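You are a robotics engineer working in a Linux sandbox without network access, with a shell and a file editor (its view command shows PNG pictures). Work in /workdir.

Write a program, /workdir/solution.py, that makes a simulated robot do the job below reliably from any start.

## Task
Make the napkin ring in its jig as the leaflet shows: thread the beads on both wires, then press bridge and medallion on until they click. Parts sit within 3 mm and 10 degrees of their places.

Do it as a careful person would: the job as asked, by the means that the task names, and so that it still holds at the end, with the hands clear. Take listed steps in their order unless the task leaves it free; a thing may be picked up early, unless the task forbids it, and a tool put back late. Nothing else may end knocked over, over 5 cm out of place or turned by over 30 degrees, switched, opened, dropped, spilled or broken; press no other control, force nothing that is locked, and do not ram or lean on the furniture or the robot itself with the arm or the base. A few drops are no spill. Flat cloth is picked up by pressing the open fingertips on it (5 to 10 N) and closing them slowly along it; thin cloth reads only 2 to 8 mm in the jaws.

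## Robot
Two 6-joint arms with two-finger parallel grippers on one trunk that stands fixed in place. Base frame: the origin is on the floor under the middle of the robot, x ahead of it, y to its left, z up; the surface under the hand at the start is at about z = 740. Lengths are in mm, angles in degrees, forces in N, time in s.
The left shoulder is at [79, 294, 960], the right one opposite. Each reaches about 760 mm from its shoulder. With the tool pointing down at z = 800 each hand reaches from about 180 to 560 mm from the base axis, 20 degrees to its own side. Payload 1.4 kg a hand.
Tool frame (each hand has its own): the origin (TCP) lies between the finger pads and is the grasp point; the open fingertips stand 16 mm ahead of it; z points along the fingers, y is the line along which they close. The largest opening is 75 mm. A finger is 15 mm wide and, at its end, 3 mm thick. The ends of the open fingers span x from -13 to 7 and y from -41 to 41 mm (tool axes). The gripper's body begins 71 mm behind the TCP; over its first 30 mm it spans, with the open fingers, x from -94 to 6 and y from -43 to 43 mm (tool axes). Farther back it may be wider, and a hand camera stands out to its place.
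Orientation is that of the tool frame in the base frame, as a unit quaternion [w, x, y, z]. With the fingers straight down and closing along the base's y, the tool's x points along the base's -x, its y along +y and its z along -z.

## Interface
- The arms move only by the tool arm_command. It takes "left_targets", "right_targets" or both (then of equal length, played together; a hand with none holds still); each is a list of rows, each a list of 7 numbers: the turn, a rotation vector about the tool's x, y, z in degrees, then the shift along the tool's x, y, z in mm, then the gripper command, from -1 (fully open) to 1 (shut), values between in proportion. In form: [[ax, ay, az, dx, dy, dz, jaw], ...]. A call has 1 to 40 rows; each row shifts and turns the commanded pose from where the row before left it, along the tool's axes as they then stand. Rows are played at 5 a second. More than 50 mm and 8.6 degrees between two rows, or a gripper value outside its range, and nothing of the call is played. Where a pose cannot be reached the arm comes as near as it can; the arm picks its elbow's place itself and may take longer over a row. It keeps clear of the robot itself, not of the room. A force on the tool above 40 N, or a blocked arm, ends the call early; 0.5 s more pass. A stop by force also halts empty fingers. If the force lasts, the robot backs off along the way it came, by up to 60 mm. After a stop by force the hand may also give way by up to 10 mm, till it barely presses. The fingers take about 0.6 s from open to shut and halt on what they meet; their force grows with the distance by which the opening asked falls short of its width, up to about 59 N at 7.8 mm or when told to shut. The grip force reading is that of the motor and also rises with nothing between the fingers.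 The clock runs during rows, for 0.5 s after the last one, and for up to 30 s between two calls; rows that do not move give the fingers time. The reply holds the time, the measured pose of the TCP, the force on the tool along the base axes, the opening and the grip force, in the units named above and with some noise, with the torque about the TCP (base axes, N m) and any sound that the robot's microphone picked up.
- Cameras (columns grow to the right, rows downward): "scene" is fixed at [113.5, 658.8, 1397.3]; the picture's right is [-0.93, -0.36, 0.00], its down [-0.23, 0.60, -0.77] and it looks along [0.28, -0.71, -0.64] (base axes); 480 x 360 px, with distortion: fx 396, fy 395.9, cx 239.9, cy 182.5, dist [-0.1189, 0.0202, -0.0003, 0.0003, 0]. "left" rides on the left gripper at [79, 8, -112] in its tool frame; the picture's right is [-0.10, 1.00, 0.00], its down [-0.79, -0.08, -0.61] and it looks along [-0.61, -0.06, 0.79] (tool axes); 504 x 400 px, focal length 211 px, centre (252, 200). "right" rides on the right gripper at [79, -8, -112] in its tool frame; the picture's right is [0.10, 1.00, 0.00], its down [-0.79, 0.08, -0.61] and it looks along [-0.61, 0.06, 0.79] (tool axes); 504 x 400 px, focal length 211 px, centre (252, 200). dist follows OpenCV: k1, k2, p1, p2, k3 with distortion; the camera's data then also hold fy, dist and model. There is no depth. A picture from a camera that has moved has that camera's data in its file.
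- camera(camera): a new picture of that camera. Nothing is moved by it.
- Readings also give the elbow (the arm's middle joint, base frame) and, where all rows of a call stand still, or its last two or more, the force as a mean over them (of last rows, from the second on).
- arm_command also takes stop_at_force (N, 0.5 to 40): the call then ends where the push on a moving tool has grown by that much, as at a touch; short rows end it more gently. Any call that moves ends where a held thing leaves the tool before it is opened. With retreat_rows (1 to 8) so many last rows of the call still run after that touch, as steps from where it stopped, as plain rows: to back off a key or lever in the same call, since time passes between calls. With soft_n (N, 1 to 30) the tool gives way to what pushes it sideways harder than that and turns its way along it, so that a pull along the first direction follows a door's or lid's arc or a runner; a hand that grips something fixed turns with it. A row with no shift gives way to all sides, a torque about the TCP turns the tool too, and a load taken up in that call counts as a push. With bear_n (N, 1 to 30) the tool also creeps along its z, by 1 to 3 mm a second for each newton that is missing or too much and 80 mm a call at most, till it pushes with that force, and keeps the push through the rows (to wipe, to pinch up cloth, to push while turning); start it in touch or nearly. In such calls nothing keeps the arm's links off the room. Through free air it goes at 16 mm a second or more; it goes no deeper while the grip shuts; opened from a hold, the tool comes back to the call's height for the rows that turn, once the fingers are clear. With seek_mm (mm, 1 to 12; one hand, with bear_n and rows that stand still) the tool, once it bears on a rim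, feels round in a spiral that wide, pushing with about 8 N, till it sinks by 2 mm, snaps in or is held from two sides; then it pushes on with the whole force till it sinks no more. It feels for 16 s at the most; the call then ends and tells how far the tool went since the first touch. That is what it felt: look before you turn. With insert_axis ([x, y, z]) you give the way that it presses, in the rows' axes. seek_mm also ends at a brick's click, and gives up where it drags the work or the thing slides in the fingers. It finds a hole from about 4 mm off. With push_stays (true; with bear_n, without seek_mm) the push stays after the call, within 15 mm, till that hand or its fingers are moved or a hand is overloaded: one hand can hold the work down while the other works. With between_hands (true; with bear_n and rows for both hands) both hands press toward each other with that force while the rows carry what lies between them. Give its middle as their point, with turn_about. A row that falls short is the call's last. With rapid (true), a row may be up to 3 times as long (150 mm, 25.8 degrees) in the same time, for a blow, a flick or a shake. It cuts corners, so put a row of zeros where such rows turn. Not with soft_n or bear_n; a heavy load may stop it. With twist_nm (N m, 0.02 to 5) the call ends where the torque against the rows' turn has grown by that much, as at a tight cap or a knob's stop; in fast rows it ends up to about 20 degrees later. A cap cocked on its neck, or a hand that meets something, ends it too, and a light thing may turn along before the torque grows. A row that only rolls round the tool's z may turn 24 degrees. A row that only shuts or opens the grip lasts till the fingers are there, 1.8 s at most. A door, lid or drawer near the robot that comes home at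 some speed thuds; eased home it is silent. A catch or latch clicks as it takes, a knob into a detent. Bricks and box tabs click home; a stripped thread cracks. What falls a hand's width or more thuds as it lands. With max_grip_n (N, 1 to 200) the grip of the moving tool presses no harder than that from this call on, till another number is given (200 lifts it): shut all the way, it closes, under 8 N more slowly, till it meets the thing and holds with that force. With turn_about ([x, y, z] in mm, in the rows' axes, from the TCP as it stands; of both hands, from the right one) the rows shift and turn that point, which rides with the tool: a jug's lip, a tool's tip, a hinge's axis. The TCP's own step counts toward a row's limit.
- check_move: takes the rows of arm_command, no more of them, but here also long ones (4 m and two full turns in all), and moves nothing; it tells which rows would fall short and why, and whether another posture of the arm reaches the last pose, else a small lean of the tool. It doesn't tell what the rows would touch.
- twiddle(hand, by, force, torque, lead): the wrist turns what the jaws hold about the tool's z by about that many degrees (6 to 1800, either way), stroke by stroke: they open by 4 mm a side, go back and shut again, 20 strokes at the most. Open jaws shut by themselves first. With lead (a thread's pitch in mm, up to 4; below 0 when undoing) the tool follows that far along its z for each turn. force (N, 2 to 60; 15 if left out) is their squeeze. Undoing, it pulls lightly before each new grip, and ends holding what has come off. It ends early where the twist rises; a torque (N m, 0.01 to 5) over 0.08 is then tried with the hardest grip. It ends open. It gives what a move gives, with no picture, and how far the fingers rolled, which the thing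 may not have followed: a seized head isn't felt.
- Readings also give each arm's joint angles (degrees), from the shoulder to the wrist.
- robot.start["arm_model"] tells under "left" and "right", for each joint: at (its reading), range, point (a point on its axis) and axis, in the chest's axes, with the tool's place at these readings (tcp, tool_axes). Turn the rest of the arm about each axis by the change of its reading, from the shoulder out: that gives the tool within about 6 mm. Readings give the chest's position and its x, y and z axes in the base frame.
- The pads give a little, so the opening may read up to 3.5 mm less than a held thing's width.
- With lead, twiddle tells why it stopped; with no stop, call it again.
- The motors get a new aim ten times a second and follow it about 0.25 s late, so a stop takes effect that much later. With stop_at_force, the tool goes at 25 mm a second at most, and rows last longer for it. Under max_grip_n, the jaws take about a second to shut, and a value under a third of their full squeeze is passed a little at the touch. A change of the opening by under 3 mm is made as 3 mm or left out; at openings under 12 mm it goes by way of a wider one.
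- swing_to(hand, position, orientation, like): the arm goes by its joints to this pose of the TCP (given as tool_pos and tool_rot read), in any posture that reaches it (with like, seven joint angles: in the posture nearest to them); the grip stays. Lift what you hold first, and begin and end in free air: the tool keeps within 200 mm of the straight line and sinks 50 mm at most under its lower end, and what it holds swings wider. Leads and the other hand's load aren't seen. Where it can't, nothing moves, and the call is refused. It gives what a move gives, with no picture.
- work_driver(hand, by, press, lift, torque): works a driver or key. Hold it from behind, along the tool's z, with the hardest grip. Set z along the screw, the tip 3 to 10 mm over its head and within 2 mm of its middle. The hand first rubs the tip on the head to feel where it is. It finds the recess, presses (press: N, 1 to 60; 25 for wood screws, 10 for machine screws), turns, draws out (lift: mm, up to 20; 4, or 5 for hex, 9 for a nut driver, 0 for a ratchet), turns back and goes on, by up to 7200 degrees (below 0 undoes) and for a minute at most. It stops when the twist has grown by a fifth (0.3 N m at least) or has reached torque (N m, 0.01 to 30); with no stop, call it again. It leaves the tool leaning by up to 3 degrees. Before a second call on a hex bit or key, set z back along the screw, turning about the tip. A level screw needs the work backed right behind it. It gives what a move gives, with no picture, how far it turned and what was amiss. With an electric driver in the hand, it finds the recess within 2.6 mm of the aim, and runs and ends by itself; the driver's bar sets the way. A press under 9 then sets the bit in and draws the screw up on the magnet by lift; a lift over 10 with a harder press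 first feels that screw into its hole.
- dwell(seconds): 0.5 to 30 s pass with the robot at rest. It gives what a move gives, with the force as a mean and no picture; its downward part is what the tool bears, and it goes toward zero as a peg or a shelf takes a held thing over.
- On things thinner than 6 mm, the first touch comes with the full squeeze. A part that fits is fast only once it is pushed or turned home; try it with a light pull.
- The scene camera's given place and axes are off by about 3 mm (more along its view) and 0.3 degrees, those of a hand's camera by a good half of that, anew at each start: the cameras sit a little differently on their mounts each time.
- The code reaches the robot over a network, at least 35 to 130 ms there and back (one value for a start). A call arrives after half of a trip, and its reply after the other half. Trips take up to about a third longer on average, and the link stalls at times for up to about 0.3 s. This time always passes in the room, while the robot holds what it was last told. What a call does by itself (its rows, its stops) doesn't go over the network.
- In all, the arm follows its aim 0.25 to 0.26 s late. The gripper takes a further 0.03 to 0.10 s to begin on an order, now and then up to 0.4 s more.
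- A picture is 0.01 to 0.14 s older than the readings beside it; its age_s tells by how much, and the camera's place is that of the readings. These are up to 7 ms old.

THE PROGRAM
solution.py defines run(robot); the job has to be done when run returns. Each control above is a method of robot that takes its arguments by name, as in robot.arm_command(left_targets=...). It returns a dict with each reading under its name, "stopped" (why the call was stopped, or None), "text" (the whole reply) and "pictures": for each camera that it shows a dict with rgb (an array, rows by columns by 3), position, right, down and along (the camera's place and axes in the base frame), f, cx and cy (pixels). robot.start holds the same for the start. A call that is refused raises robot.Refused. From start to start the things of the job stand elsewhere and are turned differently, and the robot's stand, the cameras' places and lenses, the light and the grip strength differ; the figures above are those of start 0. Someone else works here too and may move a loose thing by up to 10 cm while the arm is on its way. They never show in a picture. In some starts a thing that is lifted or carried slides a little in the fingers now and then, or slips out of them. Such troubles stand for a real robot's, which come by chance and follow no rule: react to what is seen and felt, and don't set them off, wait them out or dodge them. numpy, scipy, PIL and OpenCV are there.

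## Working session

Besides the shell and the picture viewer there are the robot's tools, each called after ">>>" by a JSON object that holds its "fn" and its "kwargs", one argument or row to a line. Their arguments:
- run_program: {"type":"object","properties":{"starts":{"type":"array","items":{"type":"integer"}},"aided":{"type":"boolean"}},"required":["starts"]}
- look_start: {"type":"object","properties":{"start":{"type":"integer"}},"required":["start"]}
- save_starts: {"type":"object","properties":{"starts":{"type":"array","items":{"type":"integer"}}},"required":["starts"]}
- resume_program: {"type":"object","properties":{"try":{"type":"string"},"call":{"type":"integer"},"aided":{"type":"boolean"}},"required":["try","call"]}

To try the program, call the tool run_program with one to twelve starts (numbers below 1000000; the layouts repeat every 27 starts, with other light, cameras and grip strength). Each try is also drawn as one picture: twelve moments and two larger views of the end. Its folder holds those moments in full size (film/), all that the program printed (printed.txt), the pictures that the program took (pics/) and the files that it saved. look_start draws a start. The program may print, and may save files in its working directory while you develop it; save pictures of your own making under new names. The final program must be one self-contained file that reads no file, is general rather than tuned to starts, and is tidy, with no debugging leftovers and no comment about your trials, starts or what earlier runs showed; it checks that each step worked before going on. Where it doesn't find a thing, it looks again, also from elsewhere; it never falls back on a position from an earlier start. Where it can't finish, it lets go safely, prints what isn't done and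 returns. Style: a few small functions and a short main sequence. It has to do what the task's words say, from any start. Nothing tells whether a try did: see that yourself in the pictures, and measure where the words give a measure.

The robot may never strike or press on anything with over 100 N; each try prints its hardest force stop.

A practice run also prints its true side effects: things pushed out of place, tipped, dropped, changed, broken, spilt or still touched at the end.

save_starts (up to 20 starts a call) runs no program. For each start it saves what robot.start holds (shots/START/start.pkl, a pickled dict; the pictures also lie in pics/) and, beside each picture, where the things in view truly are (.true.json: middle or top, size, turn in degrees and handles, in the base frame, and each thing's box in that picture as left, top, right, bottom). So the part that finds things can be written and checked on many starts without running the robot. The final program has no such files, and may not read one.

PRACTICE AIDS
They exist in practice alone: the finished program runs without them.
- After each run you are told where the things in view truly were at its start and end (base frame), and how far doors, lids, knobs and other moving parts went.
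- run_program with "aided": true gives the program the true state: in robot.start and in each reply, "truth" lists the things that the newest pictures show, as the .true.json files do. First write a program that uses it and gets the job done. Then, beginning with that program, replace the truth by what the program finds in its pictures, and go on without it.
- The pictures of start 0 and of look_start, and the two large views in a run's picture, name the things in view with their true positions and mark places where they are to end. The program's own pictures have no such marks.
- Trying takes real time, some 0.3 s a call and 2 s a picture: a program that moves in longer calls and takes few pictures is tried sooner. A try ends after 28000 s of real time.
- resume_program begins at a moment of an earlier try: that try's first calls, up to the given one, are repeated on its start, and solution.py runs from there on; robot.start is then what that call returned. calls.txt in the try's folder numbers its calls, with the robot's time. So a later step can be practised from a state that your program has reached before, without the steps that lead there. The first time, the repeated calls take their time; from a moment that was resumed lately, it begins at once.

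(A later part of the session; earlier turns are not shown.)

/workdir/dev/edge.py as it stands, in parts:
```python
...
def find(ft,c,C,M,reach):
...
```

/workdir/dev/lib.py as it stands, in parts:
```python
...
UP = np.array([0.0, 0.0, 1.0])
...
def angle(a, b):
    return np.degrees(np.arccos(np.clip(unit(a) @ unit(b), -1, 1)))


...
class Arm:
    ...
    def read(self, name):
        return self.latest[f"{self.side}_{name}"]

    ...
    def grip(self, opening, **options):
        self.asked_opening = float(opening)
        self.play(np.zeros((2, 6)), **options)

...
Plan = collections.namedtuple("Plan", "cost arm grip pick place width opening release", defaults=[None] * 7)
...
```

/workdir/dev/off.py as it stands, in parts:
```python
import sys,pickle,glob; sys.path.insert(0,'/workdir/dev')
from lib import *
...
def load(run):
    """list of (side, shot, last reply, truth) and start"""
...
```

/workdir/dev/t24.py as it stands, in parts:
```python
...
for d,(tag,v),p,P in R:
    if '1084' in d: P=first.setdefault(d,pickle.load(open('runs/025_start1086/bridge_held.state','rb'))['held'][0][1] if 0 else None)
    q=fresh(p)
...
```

```bash
cd /workdir && awk '/inspected medallion/{f=1} f' runs/027_start1093/notes.txt | cut -c1-200 | head -120
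```

```text
[340/433] inspected medallion [-169.35  113.4    12.05] [-0. -0.  1.] ERR [-0.4  0.4  0. ] tilt 0 yaw -96
[340/433] plan 0.8 left w56.0 pad[-2.1  0.   7.9] pick z[ 0.3  -0.3  -0.91] y[0.72 0.7  0.  ] q[-44  24 134  -4   0   1] | put [ 0.  0. 94.] z[ 0.32 -0.27 -0.91] y[0.64 0.77 0.  ] q[-41  52  62  41  -
[342/436] pregrasp 0.91 [ 0.37  0.25 -0.14] ERR [ 0.   0.6 -0.1] tilt 0 yaw -96
[350/445] grasp [-0.09  1.21  0.11] 54.4 [0.1, 0.1, -0.2]
[351/446] STATE medallion_held
[353/449]   look 0.79 [  0.86  -0.72 108.65] ERR [-0.1  0.3 -0.4] tilt 0 yaw -90 [([475.0, -50.0, 785.0], -90.0, 0)]
[354/450]    steer 1.2 [  0.    -1.26 106.33] [-0.12  0.23  0.23] [-0.3, 0.2, 0.8]
[355/451]    steer 1.0 [ -0.44   0.1  103.33] [-0.3  -0.21  0.32] [3.4, -2.0, -0.2]
[356/452]    steer 2.0 [  0.58   0.05 102.17] [-0.42 -0.07 -0.08] [2.5, -2.5, -1.0]
[357/453]    steer 2.0 [  0.69   0.26 101.27] [ 0.11  0.   -0.07] [1.2, -1.3, 0.3]
[358/454]    steer 1.9 [  0.98  -0.83 101.15] [ 0.11  0.   -0.07] [1.4, -1.7, 0.3]
[358/455]   look 0.79 [  0.86  -1.15 100.66] ERR [ 0.9 -0.2 -0.3] tilt 0 yaw -90 [([475.0, -50.0, 785.0], -90.0, 0)]
[358/455] MISS 0 0
[359/457]   look 0.77 [  2.15  -1.71 110.41] ERR [ 0.2  0.3 -0.6] tilt 0 yaw -90 [([475.0, -50.0, 785.0], -90.0, 0)]
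[360/458]    steer 0.0 [ -0.84   1.36 109.27] [-0.36  0.07  0.28] [6.2, -4.8, 0.9]
[361/459]    steer 2.0 [ -1.24   0.38 108.75] [-0.25 -0.11  0.06] [-0.4, 0.2, 0.3]
[362/460]    steer 1.7 [ -1.9    1.99 103.99] [-0.26 -0.11  0.06] [2.8, -2.5, 0.7]
[363/461]    steer 1.5 [ -1.39   1.58 104.19] [ 0.02 -0.09 -0.  ] [-1.6, 1.3, -0.7]
[364/462]    steer 2.0 [  0.06   1.12 102.67] [ 0.05  0.02 -0.01] [-4.3, 3.9, 0.2]
[365/463]    steer 0.8 [ -1.57   0.94 100.96] [ 0.05  0.26 -0.15] [1.5, -1.6, 0.3]
[366/464]    steer 2.0 [-0.3   1.44 99.68] [-0.08  0.06  0.08] [-0.3, 0.4, 1.7]
[367/465]    steer 1.5 [-1.14  0.27 99.55] [ 0.08  0.36 -0.15] [0.4, 0.0, 1.5]
[368/466]    steer 1.4 [ 1.42  0.13 99.27] [-0.02  0.16 -0.04] [2.4, -1.8, 5.4]
[369/467]    steer 0.0 [ 0.2   0.29 99.59] [ 0.27  0.56 -0.1 ] [3.8, -4.7, 3.3]
[370/468]    steer 0.0 [-0.35  0.33 99.17] [0.45 0.52 0.19] [-2.4, 2.7, 1.9]
[371/469]    steer 0.9 [-1.69  0.56 98.78] [0.18 0.12 0.15] [-2.4, 3.3, 2.4]
[372/470]    steer 1.8 [-1.46  0.16 98.76] [ 0.23 -0.31 -0.2 ] [2.1, -1.5, 5.3]
[372/471]   look 0.79 [-0.59  0.71 99.96] ERR [ 0.4 -0.3 -0. ] tilt 0 yaw -90 [([476.0, -50.0, 785.0], -90.0, 1)]
[372/471] MISS -1 0
[373/473]   look 0.77 [  2.36  -1.66 109.48] ERR [ 0.3 -0.6  0.5] tilt 0 yaw -90 [([475.0, -50.0, 785.0], -90.0, 0)]
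[374/474]    steer 1.2 [  0.08   0.03 105.51] [-0.41 -0.13  0.08] [5.0, -3.7, 1.0]
[375/475]    steer 0.1 [  1.82  -3.15 106.86] [-0.24 -0.2   0.33] [-3.8, 3.9, -0.8]
[376/476]    steer 0.0 [  1.01  -1.51 105.17] [-0.2   0.14  0.08] [2.9, -1.2, -0.6]
[377/477]    steer 2.0 [  0.55  -0.94 102.41] [-0.36 -0.06 -0.07] [2.5, -2.3, 0.3]
[378/478]    steer 1.8 [  0.77  -0.85 101.72] [ 0.06  0.05 -0.08] [2.7, -2.3, 0.0]
[379/479]    steer 2.0 [  2.06  -1.44 101.21] [ 0.21  0.12 -0.07] [-0.1, 0.3, -0.9]
[380/480]    steer 1.8 [  1.76  -1.31 100.3 ] [ 0.21  0.12 -0.07] [-0.5, 0.6, 0.2]
[380/481]   look 0.79 [  1.48  -2.16 101.26] ERR [ 0.5 -0.2 -0.7] tilt 0 yaw -90 [([475.0, -50.0, 785.0], -90.0, 0)]
[380/481] MISS 1 0
[381/483]   look 0.78 [  2.13  -1.9  108.89] ERR [ 0.1  0.1 -0.1] tilt 0 yaw -90 [([475.0, -50.0, 785.0], -90.0, 0)]
[382/484]    steer 0.0 [ -2.08   1.12 107.52] [-0.15  0.04  0.28] [3.0, -1.7, -0.6]
[383/485]    steer 0.6 [ -2.84   2.33 106.83] [-0.38 -0.27  0.23] [2.6, -2.7, -0.5]
[384/486]    steer 2.0 [ -2.51   2.59 105.47] [-0.39 -0.17 -0.15] [1.6, -0.7, 0.6]
[385/487]    steer 2.0 [ -2.19   2.79 104.27] [ 0.02 -0.05 -0.06] [0.6, -0.9, 0.4]
[386/488]    steer 2.0 [ -1.77   1.91 103.16] [ 0.05  0.06 -0.06] [-1.0, 1.2, 0.2]
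[387/489]    steer 1.4 [ -2.26   2.23 101.26] [ 0.09  0.16 -0.07] [0.8, -1.1, 1.0]
[388/490]    steer 2.0 [-1.73  2.34 99.27] [ 0.09  0.16 -0.07] [-6.4, 4.8, 0.6]
[389/491]    steer 1.7 [-0.95  2.03 99.37] [ 0.26  0.22 -0.16] [-3.7, 2.0, 1.6]
[390/492]    steer 0.2 [ -1.52   1.89 100.08] [0.2  0.27 0.2 ] [3.3, -3.0, 2.0]
[391/493]    steer 1.0 [-2.26  1.73 99.17] [0.39 0.47 0.25] [1.3, -0.9, 3.9]
[392/494]    steer 1.7 [-0.95  2.06 98.76] [0.29 0.12 0.12] [-3.8, 2.4, 3.2]
[392/495]   look 0.79 [-0.33  1.97 99.97] ERR [ 0.7 -0.1 -0. ] tilt 1 yaw -90 [([476.0, -51.0, 785.0], -90.0, 1)]
[392/495] MISS -2 0
[393/497]   look 0.79 [  2.24  -0.28 108.52] ERR [ 0.2 -0.3 -0.5] tilt 0 yaw -90 [([475.0, -50.0, 785.0], -90.0, 0)]
[394/498]    steer 0.0 [  2.95  -1.92 110.3 ] [-0.31 -0.13 -0.02] [-3.9, 3.2, -1.7]
[395/499]    steer 1.9 [  2.66  -1.81 109.2 ] [-0.14  0.07  0.14] [-0.3, -0.5, -0.2]
[396/500]    steer 1.9 [  2.27  -1.55 106.39] [-0.14  0.07  0.14] [4.8, -4.3, 1.0]
[397/501]    steer 1.4 [  2.34  -3.35 104.29] [-0.29 -0.02  0.08] [-5.5, 4.3, -0.9]
[398/502]    steer 1.8 [  2.    -2.73 101.8 ] [-0.02 -0.24  0.16] [2.1, -2.1, -0.2]
[399/503]    steer 2.0 [  2.13  -2.52 100.9 ] [ 0.1  -0.04 -0.06] [1.6, -0.6, -0.3]
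[400/504]    steer 2.0 [ 2.81 -2.41 99.61] [ 0.16  0.05 -0.18] [1.0, -2.1, 1.6]
[401/505]    steer 2.0 [ 3.68 -2.91 98.9 ] [ 0.23 -0.09 -0.15] [2.8, -2.0, 4.7]
[402/506]    steer 1.1 [ 3.57 -3.46 98.66] [ 0.27  0.37 -0.19] [-1.3, 1.1, 2.6]
[403/507]    steer 0.8 [ 3.57 -3.27 98.77] [-0.14  0.43  0.1 ] [0.9, 0.2, 3.0]
[403/508]   look 0.78 [  4.15  -3.19 100.05] ERR [ 0.2 -0.2  0. ] tilt 0 yaw -90 [([476.0, -51.0, 785.0], -90.0, 1)]
[403/508] MISS 2 0
[404/510]   look 0.78 [  1.37  -1.27 110.41] ERR [ 0.4 -0.2 -0.6] tilt 0 yaw -90 [([475.0, -50.0, 785.0], -90.0, 0)]
[405/511]    steer 0.0 [  0.96   0.86 109.73] [-0.42 -0.01  0.11] [2.2, -2.6, 0.6]
[406/512]    steer 1.4 [  0.5    2.02 109.27] [-0.58 -0.22 -0.05] [2.3, -2.1, -0.1]
[407/513]    steer 2.0 [  1.02   1.65 106.91] [-0.37 -0.03 -0.1 ] [5.2, -4.6, -0.7]
[408/514]    steer 2.0 [  0.32   1.18 105.4 ] [0.23 0.14 0.24] [-4.5, 2.8, -0.9]
[409/515]    steer 2.0 [ -0.17   1.05 103.67] [0.19 0.03 0.25] [-5.0, 4.8, -0.3]
[410/516]    steer 1.5 [  0.73   2.03 103.3 ] [-0.02 -0.04 -0.04] [1.1, -0.6, 0.5]
[411/517]    steer 2.0 [  0.86   1.96 100.3 ] [ 0.11 -0.08 -0.12] [-4.8, 4.0, -0.2]
[412/518]    steer 2.0 [ 0.67  1.59 98.29] [ 0.15  0.02 -0.13] [-2.5, 2.1, -0.1]
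[413/519]    steer 2.0 [ 1.37  0.91 96.67] [ 0.15  0.02 -0.13] [-3.7, 2.8, 0.8]
[414/520]    steer 1.0 [ 1.3   0.39 95.58] [0.09 0.07 0.22] [0.9, 0.3, 0.7]
[415/521]    steer 0.3 [ 0.78  0.53 95.97] [0.26 0.28 0.38] [-2.2, 0.5, -1.0]
[416/522]    steer 0.9 [ 1.    1.22 94.59] [ 0.12  0.03 -0.02] [3.4, -2.7, 1.2]
[417/523]    steer 1.9 [ 0.84  1.31 94.29] [0.28 0.12 0.03] [2.4, -3.0, 2.7]
[418/524]    steer 2.0 [ 0.53  0.64 93.47] [0.35 0.33 0.02] [-2.4, 0.4, 3.3]
[418/525]   look 0.78 [ 0.6   0.39 95.1 ] ERR [ 0.6  0.3 -0.9] tilt 1 yaw -90 [([475.0, -50.0, 785.0], -90.0, 0)]
[419/526]    steer 1.5 [ 0.52 -0.26 94.77] [0.49 0.27 0.13] [-0.9, 0.8, 5.1]
[420/527]    steer 1.5 [ 1.37  0.37 94.57] [ 0.31  0.31 -0.16] [0.5, 0.4, 6.5]
[421/528]    steer 0.5 [ 1.1  -0.44 93.87] [ 0.07  0.04 -0.06] [2.4, -1.2, 8.5]
[421/529]   look 0.78 [ 1.6  -0.15 94.83] ERR [ 0.6 -0.2 -0.2] tilt 0 yaw -90 [([476.0, -50.0, 784.0], -90.0, 0)]
[422/530]    steer 0.3 [ 1.87 -0.32 95.32] [ 0.23  0.39 -0.07] [3.4, -2.6, 7.9]
[423/531]    steer 0.0 [ 0.86 -0.63 95.21] [ 0.04  0.19 -0.12] [2.0, -1.4, 7.4]
[424/532]    steer 1.0 [ 0.78 -0.73 95.11] [ 0.01  0.2  -0.02] [2.8, -2.8, 7.3]
[424/533]   look 0.78 [ 1.36 -0.38 94.91] ERR [ 0.4 -0.4 -0.1] tilt 0 yaw -90 [([475.0, -50.0, 785.0], -90.0, 0)]
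[425/534]    steer 0.5 [ 1.14 -0.27 94.91] [ 0.13  0.39 -0.05] [-2.0, 2.0, 5.0]
[426/535]    steer 0.9 [ 1.24 -0.27 94.91] [ 0.08  0.26 -0.08] [-1.8, 2.5, 4.9]
[427/536]    steer 0.7 [ 1.08 -0.49 94.41] [ 0.08  0.26 -0.08] [1.1, -2.2, 9.9]
[427/537]   look 0.79 [ 1.3  -0.44 94.79] ERR [ 0.4 -0.5 -0.2] tilt 0 yaw -90 [([475.0, -50.0, 784.0], -90.0, 0)]
[428/538]    steer 0.6 [ 1.89 -0.02 94.69] [ 0.26  0.52 -0.03] [1.2, -0.7, 8.5]
[429/539]    steer 0.0 [ 1.09 -1.03 94.78] [ 0.13  0.42 -0.19] [1.7, -0.6, 8.9]
[430/540]    steer 0.4 [ 0.83 -1.01 94.77] [ 0.22  0.41 -0.02] [-1.4, 1.9, 7.2]
[430/541]   look 0.78 [ 1.14 -0.71 94.96] ERR [ 0.2 -0.7 -0. ] tilt 0 yaw -90 [([475.0, -50.0, 785.0], -90.0, 0)]
[431/542]    steer 0.6 [ 1.07 -0.91 94.76] [-0.    0.11  0.02] [1.5, -1.1, 10.4]
[432/543]    steer 0.5 [ 0.8  -0.55 94.98] [ 0.05  0.21 -0.09] [1.6, -1.1, 10.4]
[433/544]    steer 1.1 [ 1.08  0.35 94.69] [ 0.24  0.41 -0.04] [2.5, -2.6, 11.4]
[433/545]   look 0.78 [ 0.75 -0.78 94.81] ERR [ 0.8  0.2 -0.2] tilt 0 yaw -90 [([475.0, -50.0, 784.0], -90.0, 0)]
[434/546]    steer 1.0 [ 0.75 -0.78 94.81] [0.28 0.34 0.04] [1.6, -1.3, 10.3]
[435/547]    steer 1.0 [ 0.41 -1.14 94.49] [0.28 0.34 0.04] [-1.8, 2.2, 10.1]
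[436/548]    steer 0.8 [ 0.12 -1.66 94.39] [0.06 0.06 0.04] [1.7, -1.7, 12.4]
[436/549]   look 0.78 [ 0.89 -0.89 94.74] ERR [ 0.9  0.1 -0.3] tilt 0 yaw -90 [([475.0, -50.0, 784.0], -90.0, 0)]
[437/550] arm_command STOP None ['heard: snap']
[437/550]    steer 0.7 [ 0.83 -0.3  93.95] [ 0.19  0.2  -0.02] [0.8, -0.8, 9.9]
[437/550] pressed True 19 [0.8, -0.8, 9.9] 0.5509305069431889
[438/552]   look 0.78 [ 0.4  -0.03 94.14] ERR [ 0.4 -0.  -0.9] tilt 0 yaw -90 [([475.0, -50.0, 785.0], -90.0, 0)]
[439/553]    steer 0.0 [ 0.4  -0.03 94.24] [ 0.15  0.13 -0.02] [-0.3, 0.3, -1.7]
[440/554]    steer 0.0 [ 0.74 -0.32 95.63] [ 0.15  0.13 -0.02] [2.4, -1.6, -0.9]
[441/555] opened [0.41 0.17 0.58]
[442/556] backed [  1.1   -0.76 -19.67]
[444/559]    seen 1.0 [ 0.48 -0.76 93.11] ERR [ 0.5 -0.7 -0.9] tilt 0 yaw -90 [([475.0, -50.0, 785.0], -90.0, 0)]
[444/559] STATE built10
[444/559] BUILT medallion ERR [0.  0.  0.5] tilt 0 yaw -90
[445/561] JAR 0 0.0
```

```bash
cd /workdir && for s in 1084 1103; do awk '/inspected bridge/{f=1} /FINGER/{f=0} f' runs/027_start$s/notes.txt | grep -v steer | cut -c1-230 ; done; grep -h "caught?" runs/027*/notes.txt | awk '{print $3,$4}' | sort -k2,2n | tr '\n' ';'
```

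```text
[258/324] inspected bridge [-130.6    87.17    5.99] [ 0.98  0.2  -0.  ] ERR [-0.7  0.8 -0. ] tilt 90 yaw 101
[258/324] plan 5.1 left w16.0 pad[ 1.  -3.  13.1] pick z[-0.12 -0.02 -0.99] y[ 0.97  0.19 -0.12] q[-26  35 113  35   5  52] | put [ 0.  0. 77.] z[ 0.98 -0.   -0.19] y[ 0.19 -0.    0.98] q[-46  51 133 -80 -45  77]
[260/327] pregrasp 0.75 [ 0.38  0.04 -0.17] ERR [-0.3  0.7 -0.2] tilt 90 yaw 101
[266/334] grasp [-0.21  0.1  -0.04] 15.2 [-1.4, 1.0, 0.9]
[267/335] STATE bridge_held
[268/337]   look 0.75 [-2.5  -0.33 93.52] ERR [ 0.7 -0.3 -1.5] tilt 11 yaw 90 [([475.0, 100.0, 785.0], -90.0, 0)]
[283/353]   look 0.79 [ 1.44 -0.27 82.83] ERR [ 0.6 -0.3 -1.2] tilt 11 yaw 91 [([476.0, 100.0, 785.0], -90.0, 1)]
[283/353]    brass [0.75] [-0.21 -0.57 -0.56  0.42  3.3  -0.88]
[283/353]    brass [0.93 0.9  0.97] [ 2.79 -0.23 -2.29  0.   -0.   -0.  ]
[283/353]    caught? 1.1 84.5
[283/353] MISS 0 0
[284/355]   look 0.79 [-1.78  0.96 90.96] ERR [ 0.4 -0.  -1. ] tilt 12 yaw 91 [([475.0, 100.0, 785.0], -90.0, 0)]
[300/372]   look 0.76 [-1.08 -0.38 83.49] ERR [ 1.1 -0.4 -1.5] tilt 11 yaw 91 [([475.0, 100.0, 785.0], -90.0, 0)]
[300/372]    brass [0.8] [-0.12 -0.69 -0.91 -0.06  3.31 -0.96]
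[300/372]    brass [0.9 0.8 0.9] [ 1.    0.28 -1.72 -0.    0.    0.  ]
[300/372]    caught? 1.9 84.3
[300/372] MISS -1 0
[301/374]   look 0.75 [-2.45 -0.51 93.52] ERR [ 0.8 -0.5 -1.5] tilt 12 yaw 91 [([475.0, 100.0, 785.0], -90.0, 0)]
[322/396]   look 0.78 [ 2.78 -0.4  80.6 ] ERR [ 1.  -0.4 -1.4] tilt 9 yaw 90 [([476.0, 100.0, 785.0], -90.0, 2)]
[322/396]    brass [0.82] [-0.21 -0.1  -0.83 -0.17  2.75 -1.52]
[322/396]    brass [0.97 0.97 1.  ] [ 2.94 -0.32 -1.74  0.    0.   -0.  ]
[322/396]    caught? 0.3 81.4
[324/398] opened [ 0.3  -0.26 -0.26]
[325/399] backed [ -0.18   0.3  -18.4 ]
[327/402]    seen 0.9056603773584906 [ 0.62 -0.05 76.7 ] ERR [ 0.6 -0.  -1.3] tilt 0 yaw 90 [([475.0, 100.0, 785.0], -90.0, 0)]
[259/327] inspected bridge [-129.55  142.5     5.97] [-1.    0.05 -0.  ] ERR [-0.5  1.6 -0. ] tilt 90 yaw -93
[259/327] plan 12.1 left w16.0 pad[-3.5  3.  13.8] pick z[ 0.12 -0.05 -0.99] y[ 0.99 -0.05  0.12] q[-43  34 115  24  -3  50] | put [ 0.  0. 77.] z[ 0.99  0.04 -0.12] y[-0.12  0.   -0.99] q[ -53   59  116  -72  -56 -101]
[261/330] pregrasp 0.72 [-0.35  0.42 -0.19] ERR [-0.9  2.1 -0.2] tilt 90 yaw -93
[266/336] grasp [-0.04  0.64  0.69] 15.0 [-1.6, 1.7, 2.1]
[267/337] STATE bridge_held
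[268/339]   look 0.57 [-1.28 -1.82 92.49] ERR [ 0.7 -0.9 -1.5] tilt 9 yaw 89 [([475.0, -50.0, 785.0], -90.0, 0)]
[284/356]   look 0.63 [ 0.48 -1.26 82.27] ERR [ 1.4 -1.2 -2.7] tilt 8 yaw 90 [([475.0, -50.0, 785.0], -90.0, 0)]
[284/356]    brass [0.9] [-0.52  2.1   0.34  0.45  1.53 -0.29]
[284/356]    brass [0.63 0.57 0.93] [ 3.05  0.83 -2.63  0.   -0.   -0.  ]
[284/356]    caught? 2.8 85.2
[284/356] MISS 0 0
[285/358]   look 0.6 [-0.42 -1.52 92.62] ERR [ 1.6 -1.6 -1.4] tilt 9 yaw 90 [([475.0, -50.0, 785.0], -90.0, 0)]
[299/373]   look 0.59 [-0.55 -1.63 82.48] ERR [ 1.4 -1.6 -2.5] tilt 7 yaw 90 [([475.0, -50.0, 785.0], -90.0, 0)]
[299/373]    brass [0.86] [-0.66  2.15  0.32  0.04  1.46 -0.42]
[299/373]    brass [0.57 0.57 0.83] [ 3.38  0.61 -2.87  0.   -0.    0.  ]
[299/373]    caught? 4.3 85.7
[299/373] MISS -1 0
[300/375]   look 0.59 [-2.04 -1.99 93.09] ERR [ 2.  -1.  -1.9] tilt 9 yaw 90 [([475.0, -50.0, 785.0], -90.0, 0)]
[321/397]   look 0.62 [ 2.52 -0.02 79.08] ERR [ 2.5 -1.  -2.9] tilt 7 yaw 90 [([475.0, -50.0, 785.0], -90.0, 0)]
[321/397]    brass [0.92] [-0.34  1.6   0.45  0.01  1.59 -0.09]
[321/397]    brass [0.73 0.55 0.63] [ 0.6   0.38 -2.39 -0.   -0.   -0.  ]
[321/397]    caught? 2.2 81.8
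[323/399] opened [ 0.29  0.24 -0.29]
[324/400] backed [ -0.51   0.84 -19.12]
[326/403]    seen 0.9423076923076923 [ 0.18 -0.43 76.8 ] ERR [ 0.1 -0.4 -1.2] tilt 0 yaw 90 [([475.0, -50.0, 785.0], -90.0, 0)]
0.1 -10.2;0.9 -9.1;0.5 -8.8;0.9 -8.8;0.7 -8.4;0.4 -8.3;0.9 -8.3;0.8 -8.2;1.0 -8.2;0.7 -8.0;0.9 -8.0;1.3 -8.0;1.5 -8.0;0.1 -7.9;0.5 -7.9;0.6 -7.9;0.9 -7.9;2.0 -7.9;3.2 -7.9;0.5 -7.8;0.6 -7.8;0.8 -7.8;0.8 -7.8;0.9 -7.8;0.9 -7.8;1.4 -7.8;0.3 -7.7;1.0 -7.7;0.3 -7.6;0.3 -7.6;1.4 -7.6;0.1 -7.5;0.4 -7.5;0.5 -7.5;0.6 -7.5;0.8 -7.5;1.1 -7.5;0.3 -7.4;0.6 -7.4;0.6 -7.4;0.7 -7.3;0.7 -7.3;0.9 -7.3;1.0 -7.3;1.1 -7.3;0.5 -7.2;0.5 -7.2;0.7 -7.2;1.4 -7.2;0.6 -7.1;1.3 -7.1;1.3 -7.1;0.4 -7.0;0.5 -7.0;0.6 -7.0;1.0 -7.0;2.0 -7.0;0.3 -6.9;0.3 -6.9;0.3 -6.9;0.6 -6.9;0.7 -6.9;1.2 -6.9;1.2 -6.9;0.3 -6.8;0.7 -6.8;1.4 -6.8;1.8 -6.8;0.2 -6.7;0.6 -6.7;1.1 -6.7;1.1 -6.7;0.6 -6.6;0.9 -6.6;1.6 -6.6;0.2 -6.5;1.2 -6.5;2.0 -6.5;0.3 -6.4;0.6 -6.4;0.7 -6.4;1.5 -6.3;0.3 -6.2;0.5 -6.2;0.5 -6.2;1.2 -6.2;0.2 -6.1;0.3 -6.1;0.4 -6.1;0.4 -6.0;0.7 -6.0;1.3 -6.0;1.7 -6.0;0.8 -5.9;1.2 -5.9;1.0 -5.1;1.5 -0.9;0.8 76.3;2.3 77.2;3.0 77.8;2.0 78.8;1.8 79.2;0.4 80.0;0.5 80.6;0.3 81.4;0.7 81.4;0.7 81.7;2.2 81.8;1.9 84.3;1.1 84.5;2.8 85.2;4.3 85.7;
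```

```bash
cd /workdir && cat > dev/sinkstats.py <<'E'
import sys,glob,re,numpy as np
num=r'-?\d+\.?\d*(?:e-?\d+)?'
rows={}
for d in sorted(sum([glob.glob('/workdir/runs/'+p) for p in sys.argv[1:]],[])):
    kind=None;cur=[];on=False
    for l in open(d+'/notes.txt'):
        b=l.split('] ',1)[1] if '] ' in l else l
        if b.startswith('inspected'): kind=b.split()[1];on=False
        if b.startswith('grasp'): on=True;cur=[]
        if b.startswith('   steer') and on:
            v=list(map(float,re.findall(num,b)));cur.append(v)
        if b.startswith('  look') and cur and on:
            rows.setdefault(kind,[]).append([d[-9:],np.array(cur),'ok']);cur=[];on=False
        if b.startswith('MISS'):
            if cur: rows.setdefault(kind,[]).append([d[-9:],np.array(cur),'ok']);cur=[]
            rows[kind][-1][2]='MISS';on=True
T={'white':86,'blue':86,'gold':84.5,'bridge':84,'medallion':100}
for k,L in rows.items():
    free=np.concatenate([c[c[:,3]>T[k]+2,9] for _,c,_ in L])
    print(k,len(L),'free fz pct',np.percentile(free,[0,1,10,50,90,99,100]).round(1))
    print('   max fz on ok',np.sort([c[:,9].max() for _,c,r in L if r=='ok']).round(1)[::max(1,len(L)//30)])
    for n,c,r in L:
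        if r=='MISS': print('   MISS',n,'h',(c[-5:,3]-T[k]).round(1),'fz',c[-5:,9])
E
python dev/sinkstats.py '023*' '024*' '025*' '027*'
```

```text
bridge 78 free fz pct [-4.7 -3.4 -1.4  0.9  2.1  3.2  3.7]
   max fz on ok [1.2 2.4 2.6 2.9 3.  3.1 3.4 3.4 3.7 4.  4.  4.2 4.3 4.4 4.6 4.9 5.2 5.4
 5.7 6.9 7.9]
   MISS _start177 h [-1.1 -1.6 -1.4 -2.  -1.7] fz [3.  4.8 3.8 5.6 6.9]
   MISS start1084 h [-3.2 -3.6 -3.6 -3.9 -3.9] fz [-0.9  2.3  1.3  5.2  2.3]
   MISS start1084 h [-4.  -4.1 -4.  -4.4 -5.2] fz [1.9 2.7 1.4 4.6 5.9]
   MISS start1084 h [-2.3 -3.  -2.9 -3.5 -3.7] fz [2.1 6.2 3.4 6.5 5.2]
   MISS start1084 h [-1.5 -1.8 -1.7 -2.8 -2.3] fz [1.2 4.4 0.3 6.1 1.7]
   MISS start1084 h [-2.3 -2.5 -2.8 -3.2 -3.4] fz [0.9 0.8 4.4 4.6 4.5]
   MISS start1084 h [-4.  -4.2 -4.1 -4.3 -4.6] fz [4.6 4.4 3.3 5.3 4.6]
   MISS start1084 h [-1.5 -2.4 -2.4 -2.8 -3. ] fz [0.  5.2 5.1 5.8 4.5]
   MISS start1084 h [-2.4 -2.6 -2.3 -3.2 -3.3] fz [2.1 3.4 1.  5.8 5.7]
   MISS start1084 h [-1.9 -2.  -2.  -2.8 -2.4] fz [5.2 3.  0.1 6.5 3.6]
   MISS start1084 h [-1.2 -1.7 -1.8 -2.2 -2. ] fz [0.6 3.5 4.7 5.5 3.9]
   MISS start1084 h [-2.8 -3.2 -3.4 -3.8 -4.1] fz [2.6 5.6 3.8 5.  6.4]
   MISS start1084 h [-4.2 -4.3 -4.4 -4.4 -5.3] fz [3.6 3.2 2.9 3.5 5.7]
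   MISS start1084 h [-1.5 -1.2 -1.7 -2.2 -2.1] fz [3.  2.4 3.4 6.  5.7]
   MISS start1084 h [-2.4 -2.5 -2.7 -3.3 -3.5] fz [3.5 2.6 4.1 5.4 4.8]
   MISS start1084 h [-2.4 -2.6 -3.1 -3.6 -3.4] fz [1.6 3.3 5.  7.4 6.6]
   MISS start1084 h [-2.3 -2.6 -3.  -2.8 -3.1] fz [3.3 3.6 4.2 0.8 3.6]
   MISS start1084 h [-1.6 -1.8 -2.2 -2.6 -2.5] fz [2.4 1.5 3.7 6.1 3.1]
   MISS start1084 h [-3.7 -3.8 -4.3 -4.3 -4.5] fz [0.8 1.8 4.  2.8 3.3]
   MISS start1084 h [-4.3 -4.4 -4.6 -5.  -5.1] fz [1.4 3.  3.4 5.1 6.1]
   MISS start1084 h [-2.4 -2.8 -2.9 -3.2 -3. ] fz [3.  5.1 4.8 5.7 4.4]
   MISS start1084 h [-1.8 -1.7 -2.2 -2.4 -2.7] fz [4.3 0.4 4.  5.7 3.4]
   MISS start1084 h [-3.  -3.3 -3.7 -4.  -4.3] fz [1.8 4.  4.3 5.2 6.4]
   MISS start1084 h [-3.3 -3.1 -3.9 -4.2 -4.3] fz [1.5 1.3 4.6 4.9 2.6]
   MISS start1084 h [-1.5 -1.7 -2.  -2.5 -2.4] fz [3.6 2.6 3.7 6.  6.1]
   MISS start1084 h [-2.8 -3.5 -3.7 -3.1 -3.3] fz [-0.6  4.2  3.3  3.4  1.8]
   MISS start1084 h [-2.7 -2.9 -2.8 -3.5 -3.7] fz [5.1 5.  2.3 6.2 7.7]
   MISS start1084 h [-1.5 -2.2 -1.8 -2.3 -2.6] fz [2.3 5.6 3.2 5.9 6. ]
   MISS start1084 h [-2.5 -2.2 -2.  -2.3 -2.5] fz [5.3 4.4 6.5 4.2 7.8]
   MISS start1085 h [-0.9 -0.8 -1.3 -1.4 -1.7] fz [3.  0.9 1.8 2.5 4.6]
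   MISS start1085 h [-3.1 -3.2 -3.2 -3.7 -3.8] fz [2.5 2.4 0.5 4.7 4.7]
   MISS start1087 h [-2.1 -2.7 -2.8 -2.7 -3.2] fz [2.6 7.1 6.3 4.2 8.2]
   MISS start1087 h [-3.8 -4.  -4.  -4.3 -4.5] fz [3.5 3.8 1.4 4.9 5.5]
   MISS start1084 h [-1.  -1.3 -2.  -2.  -2.5] fz [2.  3.5 5.5 4.3 6.3]
   MISS start1084 h [-2.1 -2.5 -2.3 -2.  -2.6] fz [3.6 6.  5.8 4.3 7.7]
   MISS start1103 h [-1.2 -1.  -1.  -1.5 -2.1] fz [ 2.4  0.  -0.4  4.5  5.4]
   MISS start1103 h [-2.  -2.3 -2.4 -2.9 -2.5] fz [2.5 1.6 2.2 4.7 1.3]
medallion 46 free fz pct [-1.7 -1.2 -0.7  0.1  0.9  1.7  2.1]
   max fz on ok [ 2.3  2.3  2.9  3.   3.1  3.3  3.3  3.8  4.   4.1  4.4  4.4  4.5  4.8
  5.5  5.7  5.9  5.9  6.1  6.6  6.8  7.   7.1  7.2  7.3  7.3  7.4  8.
  8.1  8.2  8.4  8.7  9.2  9.3  9.4  9.4 10.4 11.8 11.9 12.2 14. ]
   MISS start1093 h [6.3 3.3 2.2 1.3 1.2] fz [ 0.8 -0.2 -1.   0.3  0.3]
   MISS start1093 h [-0.7 -0.4 -0.8 -1.2 -1.2] fz [5.4 3.3 1.9 2.4 5.3]
   MISS start1093 h [5.2 2.4 1.7 1.2 0.3] fz [-0.6  0.3  0.  -0.9  0.2]
   MISS start1093 h [-0.7 -0.6  0.1 -0.8 -1.2] fz [0.6 1.6 2.  3.9 3.2]
   MISS start1093 h [ 0.9 -0.4 -1.1 -1.3 -1.2] fz [-0.3  1.6  4.7  2.6  3. ]
white 53 free fz pct [-2.6 -1.3 -0.5  0.3  1.2  1.8  2.6]
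   max fz on ok [0.7 0.8 0.9 0.9 0.9 1.  1.  1.  1.  1.  1.1 1.1 1.1 1.1 1.1 1.1 1.2 1.3
 1.3 1.3 1.3 1.4 1.4 1.5 1.5 1.5 1.5 1.5 1.5 1.5 1.5 1.6 1.6 1.6 1.6 1.6
 1.7 1.7 1.7 1.8 1.8 1.8 1.8 1.9 2.  2.  2.1 2.1 2.2]
   MISS 3_start40 h [ 1.   0.1  0.4  0.1 -0.6] fz [-0.2  4.4  3.8  3.5  5.3]
   MISS _start552 h [1.4 0.9 0.4 0.8 0. ] fz [1.  1.5 0.7 1.  2. ]
   MISS _start705 h [-0.9 -1.2 -0.9 -1.7 -2.3] fz [2.8 2.2 4.  3.  4.4]
   MISS start1103 h [-0.  -1.5 -1.6 -1.5 -1.6] fz [0.6 1.2 3.6 0.4 2.7]
blue 28 free fz pct [-1.6 -1.5 -0.8  0.2  1.   2.   2.4]
   max fz on ok [0.7 0.7 0.8 0.8 0.8 0.9 0.9 1.  1.  1.  1.  1.1 1.2 1.3 1.3 1.4 1.4 1.4
 1.4 1.5 1.6 1.8 1.9 2.1 2.4]
   MISS _start589 h [ 3.2  2.6  0.5 -1.2 -2. ] fz [1.  0.2 1.4 0.3 0.9]
   MISS start1082 h [-0.1  1.  -0.6 -1.1 -0.5] fz [-0.4  0.3  0.   2.8  0.5]
   MISS start1082 h [ 3.5  2.   0.3 -1.9 -2.3] fz [0.9 0.2 0.  1.4 0.3]
gold 24 free fz pct [-1.7 -1.3 -0.5  0.2  1.   1.8  1.8]
   max fz on ok [0.5 0.5 0.8 0.9 0.9 1.  1.1 1.1 1.2 1.2 1.2 1.2 1.3 1.3 1.3 1.3 1.4 1.5
 1.5 1.6 1.7 1.8 1.8 2.3]
```

```bash
cd /workdir && cat > dev/t31.py <<'E'
import sys; sys.path.insert(0,'/workdir/dev')
from off import *
import re
for d in sorted(sum([glob.glob('/workdir/runs/'+p) for p in sys.argv[1:]],[])):
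    try: D=pickle.load(open(d+'/bridge_held.state','rb'))
    except Exception: continue
    if not D.get('plan'): continue
    pl=Plan(*D['plan']);T=pl.place@pl.grip
    t=open(d+'/notes.txt').read();t=t[t.rfind('STATE bridge_held'):];t=t[:t.find('FINGER')]
    m=re.findall(r'look .*ERR (\[.*?\]) tilt (\d+)',t)
    off=np.degrees(np.arcsin(abs(pl.grip[1,1]))) if pl.width!=12 else -1
    print(d[-13:],'w',pl.width,'c%.1f'%pl.cost,'off %.0f'%off,'goal roll %.0f'%angle(pl.place[:3,2],UP),'tool y tilt %.0f'%np.degrees(np.arccos(abs(T[2,1]))),'pad',inv(pl.grip)[:3,3].round(1),'truth',[x[1] for x in m][:2],m[0][0] if m else '','misses',t.count('MISS'))
E
python dev/t31.py '02[1-7]*'
```

```text
ns/021_start0 w 15.5 c3.8 off 0 goal roll 4 tool y tilt 4 pad [-1.   3.2 12. ] truth ['4'] [-1.3  1.2 -0.8] misses 0
ns/021_start2 w 15.5 c2.5 off 0 goal roll 4 tool y tilt 4 pad [-3.5  3.2 10.2] truth ['6', '4'] [-2.7 -0.9 -1. ] misses 4
ns/021_start3 w 15.5 c3.0 off 0 goal roll 4 tool y tilt 4 pad [-1.   3.2 11.2] truth ['5', '5'] [-2.7  0.3 -1.2] misses 0
ns/021_start5 w 15.5 c4.1 off 0 goal roll 4 tool y tilt 4 pad [-3.5 -3.2 10.2] truth ['4', '4'] [-1.4 -1.1 -1.3] misses 0
ns/022_start1 w 15.5 c4.4 off 0 goal roll 8 tool y tilt 8 pad [-3.5 -3.2 12. ] truth ['8'] [ 0.2 -0.9 -0.9] misses 0
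s/022_start13 w 15.5 c3.3 off 0 goal roll 4 tool y tilt 4 pad [-3.5  3.2 11.2] truth ['85', '86'] [ 2.  -1.4 -1.7] misses 0
s/022_start14 w 9.0 c7.0 off 0 goal roll 4 tool y tilt 4 pad [-10.5   0.   13.8] truth ['4', '3'] [-1.6 -0.9 -0.8] misses 1
ns/022_start2 w 15.5 c2.7 off 0 goal roll 4 tool y tilt 4 pad [-1.  -3.2 11.2] truth ['5'] [-0.6  1.5 -1.4] misses 0
s/022_start23 w 15.5 c11.2 off 0 goal roll 4 tool y tilt 4 pad [ 2.5  3.2 12. ] truth ['5'] [-0.6 -0.7 -1.6] misses 0
s/022_start26 w 15.5 c3.0 off 0 goal roll 4 tool y tilt 4 pad [-3.5  3.2 11.2] truth ['4'] [-0.4  0.5 -0.7] misses 0
ns/022_start6 w 15.5 c3.9 off 7 goal roll 4 tool y tilt 11 pad [-3.5 -3.2 13.1] truth ['10', '8'] [-0.8 -0.4 -0.8] misses 0
ns/022_start7 w 15.5 c2.5 off 0 goal roll 0 tool y tilt 0 pad [-1.   3.2 11.2] truth ['0'] [-1.7  1.  -0.8] misses 0
/023_start119 w 16 c3.3 off 0 goal roll 4 tool y tilt 4 pad [-3.5  3.  12. ] truth ['4'] [-1.1 -0.7 -0.5] misses 0
/023_start177 w 16 c3.7 off 7 goal roll 4 tool y tilt 11 pad [-3.5 -3.  13.1] truth ['11', '11'] [-0.1  0.4 -1.3] misses 1
/023_start205 w 16 c2.6 off 0 goal roll 4 tool y tilt 4 pad [ 1.  3. 12.] truth ['4', '4'] [-0.5  0.6 -1.2] misses 0
/023_start233 w 16 c2.6 off 0 goal roll 0 tool y tilt 0 pad [-1.   3.  11.2] truth ['0'] [-2.7  0.7 -1.1] misses 0
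/023_start261 w 16 c2.6 off 0 goal roll 4 tool y tilt 4 pad [-1.  -3.  11.2] truth ['4'] [-1.8 -0.2 -0.6] misses 0
/023_start289 w 16 c5.7 off 0 goal roll 8 tool y tilt 8 pad [ 2.5  3.  12.7] truth ['10', '8'] [ 0.  -0.4 -1. ] misses 0
/023_start317 w 16 c3.3 off 0 goal roll 4 tool y tilt 4 pad [-3.5  3.  12. ] truth ['4'] [-0.5 -1.4 -0.9] misses 0
/023_start345 w 16 c5.2 off 0 goal roll 4 tool y tilt 4 pad [ 2.5 -3.  12. ] truth ['6'] [-0.4 -0.9 -0.9] misses 0
s/023_start40 w 12 c1.7 off -1 goal roll 0 tool y tilt 90 pad [ 2.5  0.  12.7] truth ['3', '0'] [-0.4  1.2  1.4] misses 0
s/023_start62 w 16 c3.5 off 0 goal roll 4 tool y tilt 4 pad [-3.5 -3.  11.2] truth ['4'] [-0.5 -0.1 -0.4] misses 0
s/023_start91 w 16 c6.0 off 0 goal roll 4 tool y tilt 4 pad [ 2.5  3.  12. ] truth ['4'] [-1.   0.2 -0.5] misses 0
/024_start552 w 16 c2.9 off 0 goal roll 4 tool y tilt 4 pad [ 1.   3.  11.2] truth ['5'] [-0.4  0.4 -1.6] misses 0
/024_start589 w 16 c3.6 off 0 goal roll 4 tool y tilt 4 pad [-3.5  3.  11.2] truth ['5'] [-0.   1.6 -1.2] misses 0
/024_start618 w 16 c4.3 off 7 goal roll 4 tool y tilt 11 pad [-3.5  3.  13.1] truth ['9', '9'] [-1.1 -0.1 -0.2] misses 0
/024_start646 w 16 c3.0 off 0 goal roll 4 tool y tilt 4 pad [ 1.   3.  11.2] truth ['5'] [-0.1  0.1 -0.8] misses 0
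/024_start648 w 16 c3.6 off 0 goal roll 4 tool y tilt 4 pad [-3.5  3.  11.2] truth ['5'] [-0.8  0.1 -1. ] misses 0
/024_start677 w 16 c2.7 off 0 goal roll 4 tool y tilt 4 pad [-3.5  3.  11.2] truth ['4'] [-0.7  0.4 -0.9] misses 0
/024_start705 w 16 c3.0 off 0 goal roll 4 tool y tilt 4 pad [ 1.   3.  11.2] truth ['4'] [ 0.4  0.6 -0.6] misses 0
/024_start733 w 16 c5.1 off 7 goal roll 4 tool y tilt 11 pad [ 1.  -3.  13.1] truth ['12', '9'] [ 0.6 -0.3 -1.7] misses 0
025_start1080 w 16 c3.6 off 0 goal roll 4 tool y tilt 4 pad [-3.5  3.  11.2] truth []  misses 0
025_start1081 w 16 c7.1 off 0 goal roll 8 tool y tilt 8 pad [-3.5 -3.  12. ] truth []  misses 0
025_start1083 w 16 c3.0 off 0 goal roll 4 tool y tilt 4 pad [ 1.   3.  11.2] truth []  misses 0
025_start1084 w 12 c2.0 off -1 goal roll 0 tool y tilt 90 pad [ 2.5  0.  13.4] truth []  misses 1
025_start1085 w 16 c4.1 off 0 goal roll 4 tool y tilt 4 pad [ 1.   3.  11.2] truth []  misses 2
025_start1086 w 16 c3.8 off 7 goal roll 4 tool y tilt 11 pad [-3.5 -3.  13.1] truth []  misses 0
025_start1087 w 16 c2.4 off 0 goal roll 0 tool y tilt 0 pad [-1.   3.  11.2] truth []  misses 2
025_start1088 w 16 c3.6 off 0 goal roll 4 tool y tilt 4 pad [-1.  -3.  11.2] truth []  misses 0
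025_start1089 w 16 c3.6 off 0 goal roll 4 tool y tilt 4 pad [-3.5 -3.  11.2] truth []  misses 0
025_start1090 w 16 c6.0 off 0 goal roll 4 tool y tilt 4 pad [ 2.5  3.  12. ] truth []  misses 0
025_start1091 w 16 c3.1 off 0 goal roll 4 tool y tilt 4 pad [-1.   3.  11.2] truth []  misses 0
027_start1081 w 16 c4.4 off 0 goal roll 8 tool y tilt 8 pad [ 1.  -3.  11.2] truth ['9', '8'] [-0.4 -0.3 -0.4] misses 0
027_start1084 w 16 c5.1 off 7 goal roll 4 tool y tilt 11 pad [ 1.  -3.  13.1] truth ['11', '11'] [ 0.7 -0.3 -1.5] misses 2
027_start1086 w 16 c3.9 off 7 goal roll 4 tool y tilt 11 pad [-3.5 -3.  13.1] truth ['11', '9'] [ 0.2 -0.3 -1.4] misses 0
027_start1092 w 16 c2.9 off 0 goal roll 4 tool y tilt 4 pad [ 1.   3.  11.2] truth ['4', '4'] [ 0.2  0.2 -1.8] misses 0
027_start1093 w 12 c1.7 off -1 goal roll 0 tool y tilt 90 pad [ 2.5  0.  12.7] truth ['0', '0'] [ 0.1 -0.4 -1.1] misses 0
027_start1094 w 16 c2.9 off 0 goal roll 4 tool y tilt 4 pad [-3.5  3.  11.2] truth ['5', '4'] [-1.4 -0.  -0.8] misses 0
027_start1095 w 16 c3.7 off 7 goal roll 4 tool y tilt 11 pad [-3.5 -3.  13.1] truth ['10', '9'] [-0.4 -1.2 -0.6] misses 0
027_start1096 w 16 c2.6 off 0 goal roll 4 tool y tilt 4 pad [ 1.  3. 12.] truth ['4', '4'] [-0.7 -0.4 -1.6] misses 0
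027_start1097 w 16 c2.6 off 0 goal roll 4 tool y tilt 4 pad [ 1.   3.  11.2] truth ['5', '4'] [-0.4 -0.8 -0.9] misses 0
027_start1103 w 16 c12.1 off 7 goal roll 0 tool y tilt 7 pad [-3.5  3.  13.8] truth ['9', '8'] [ 0.7 -0.9 -1.5] misses 2
027_start1106 w 16 c2.9 off 0 goal roll 4 tool y tilt 4 pad [-3.5  3.  11.2] truth ['4', '3'] [-0.3  0.1 -1. ] misses 0
```

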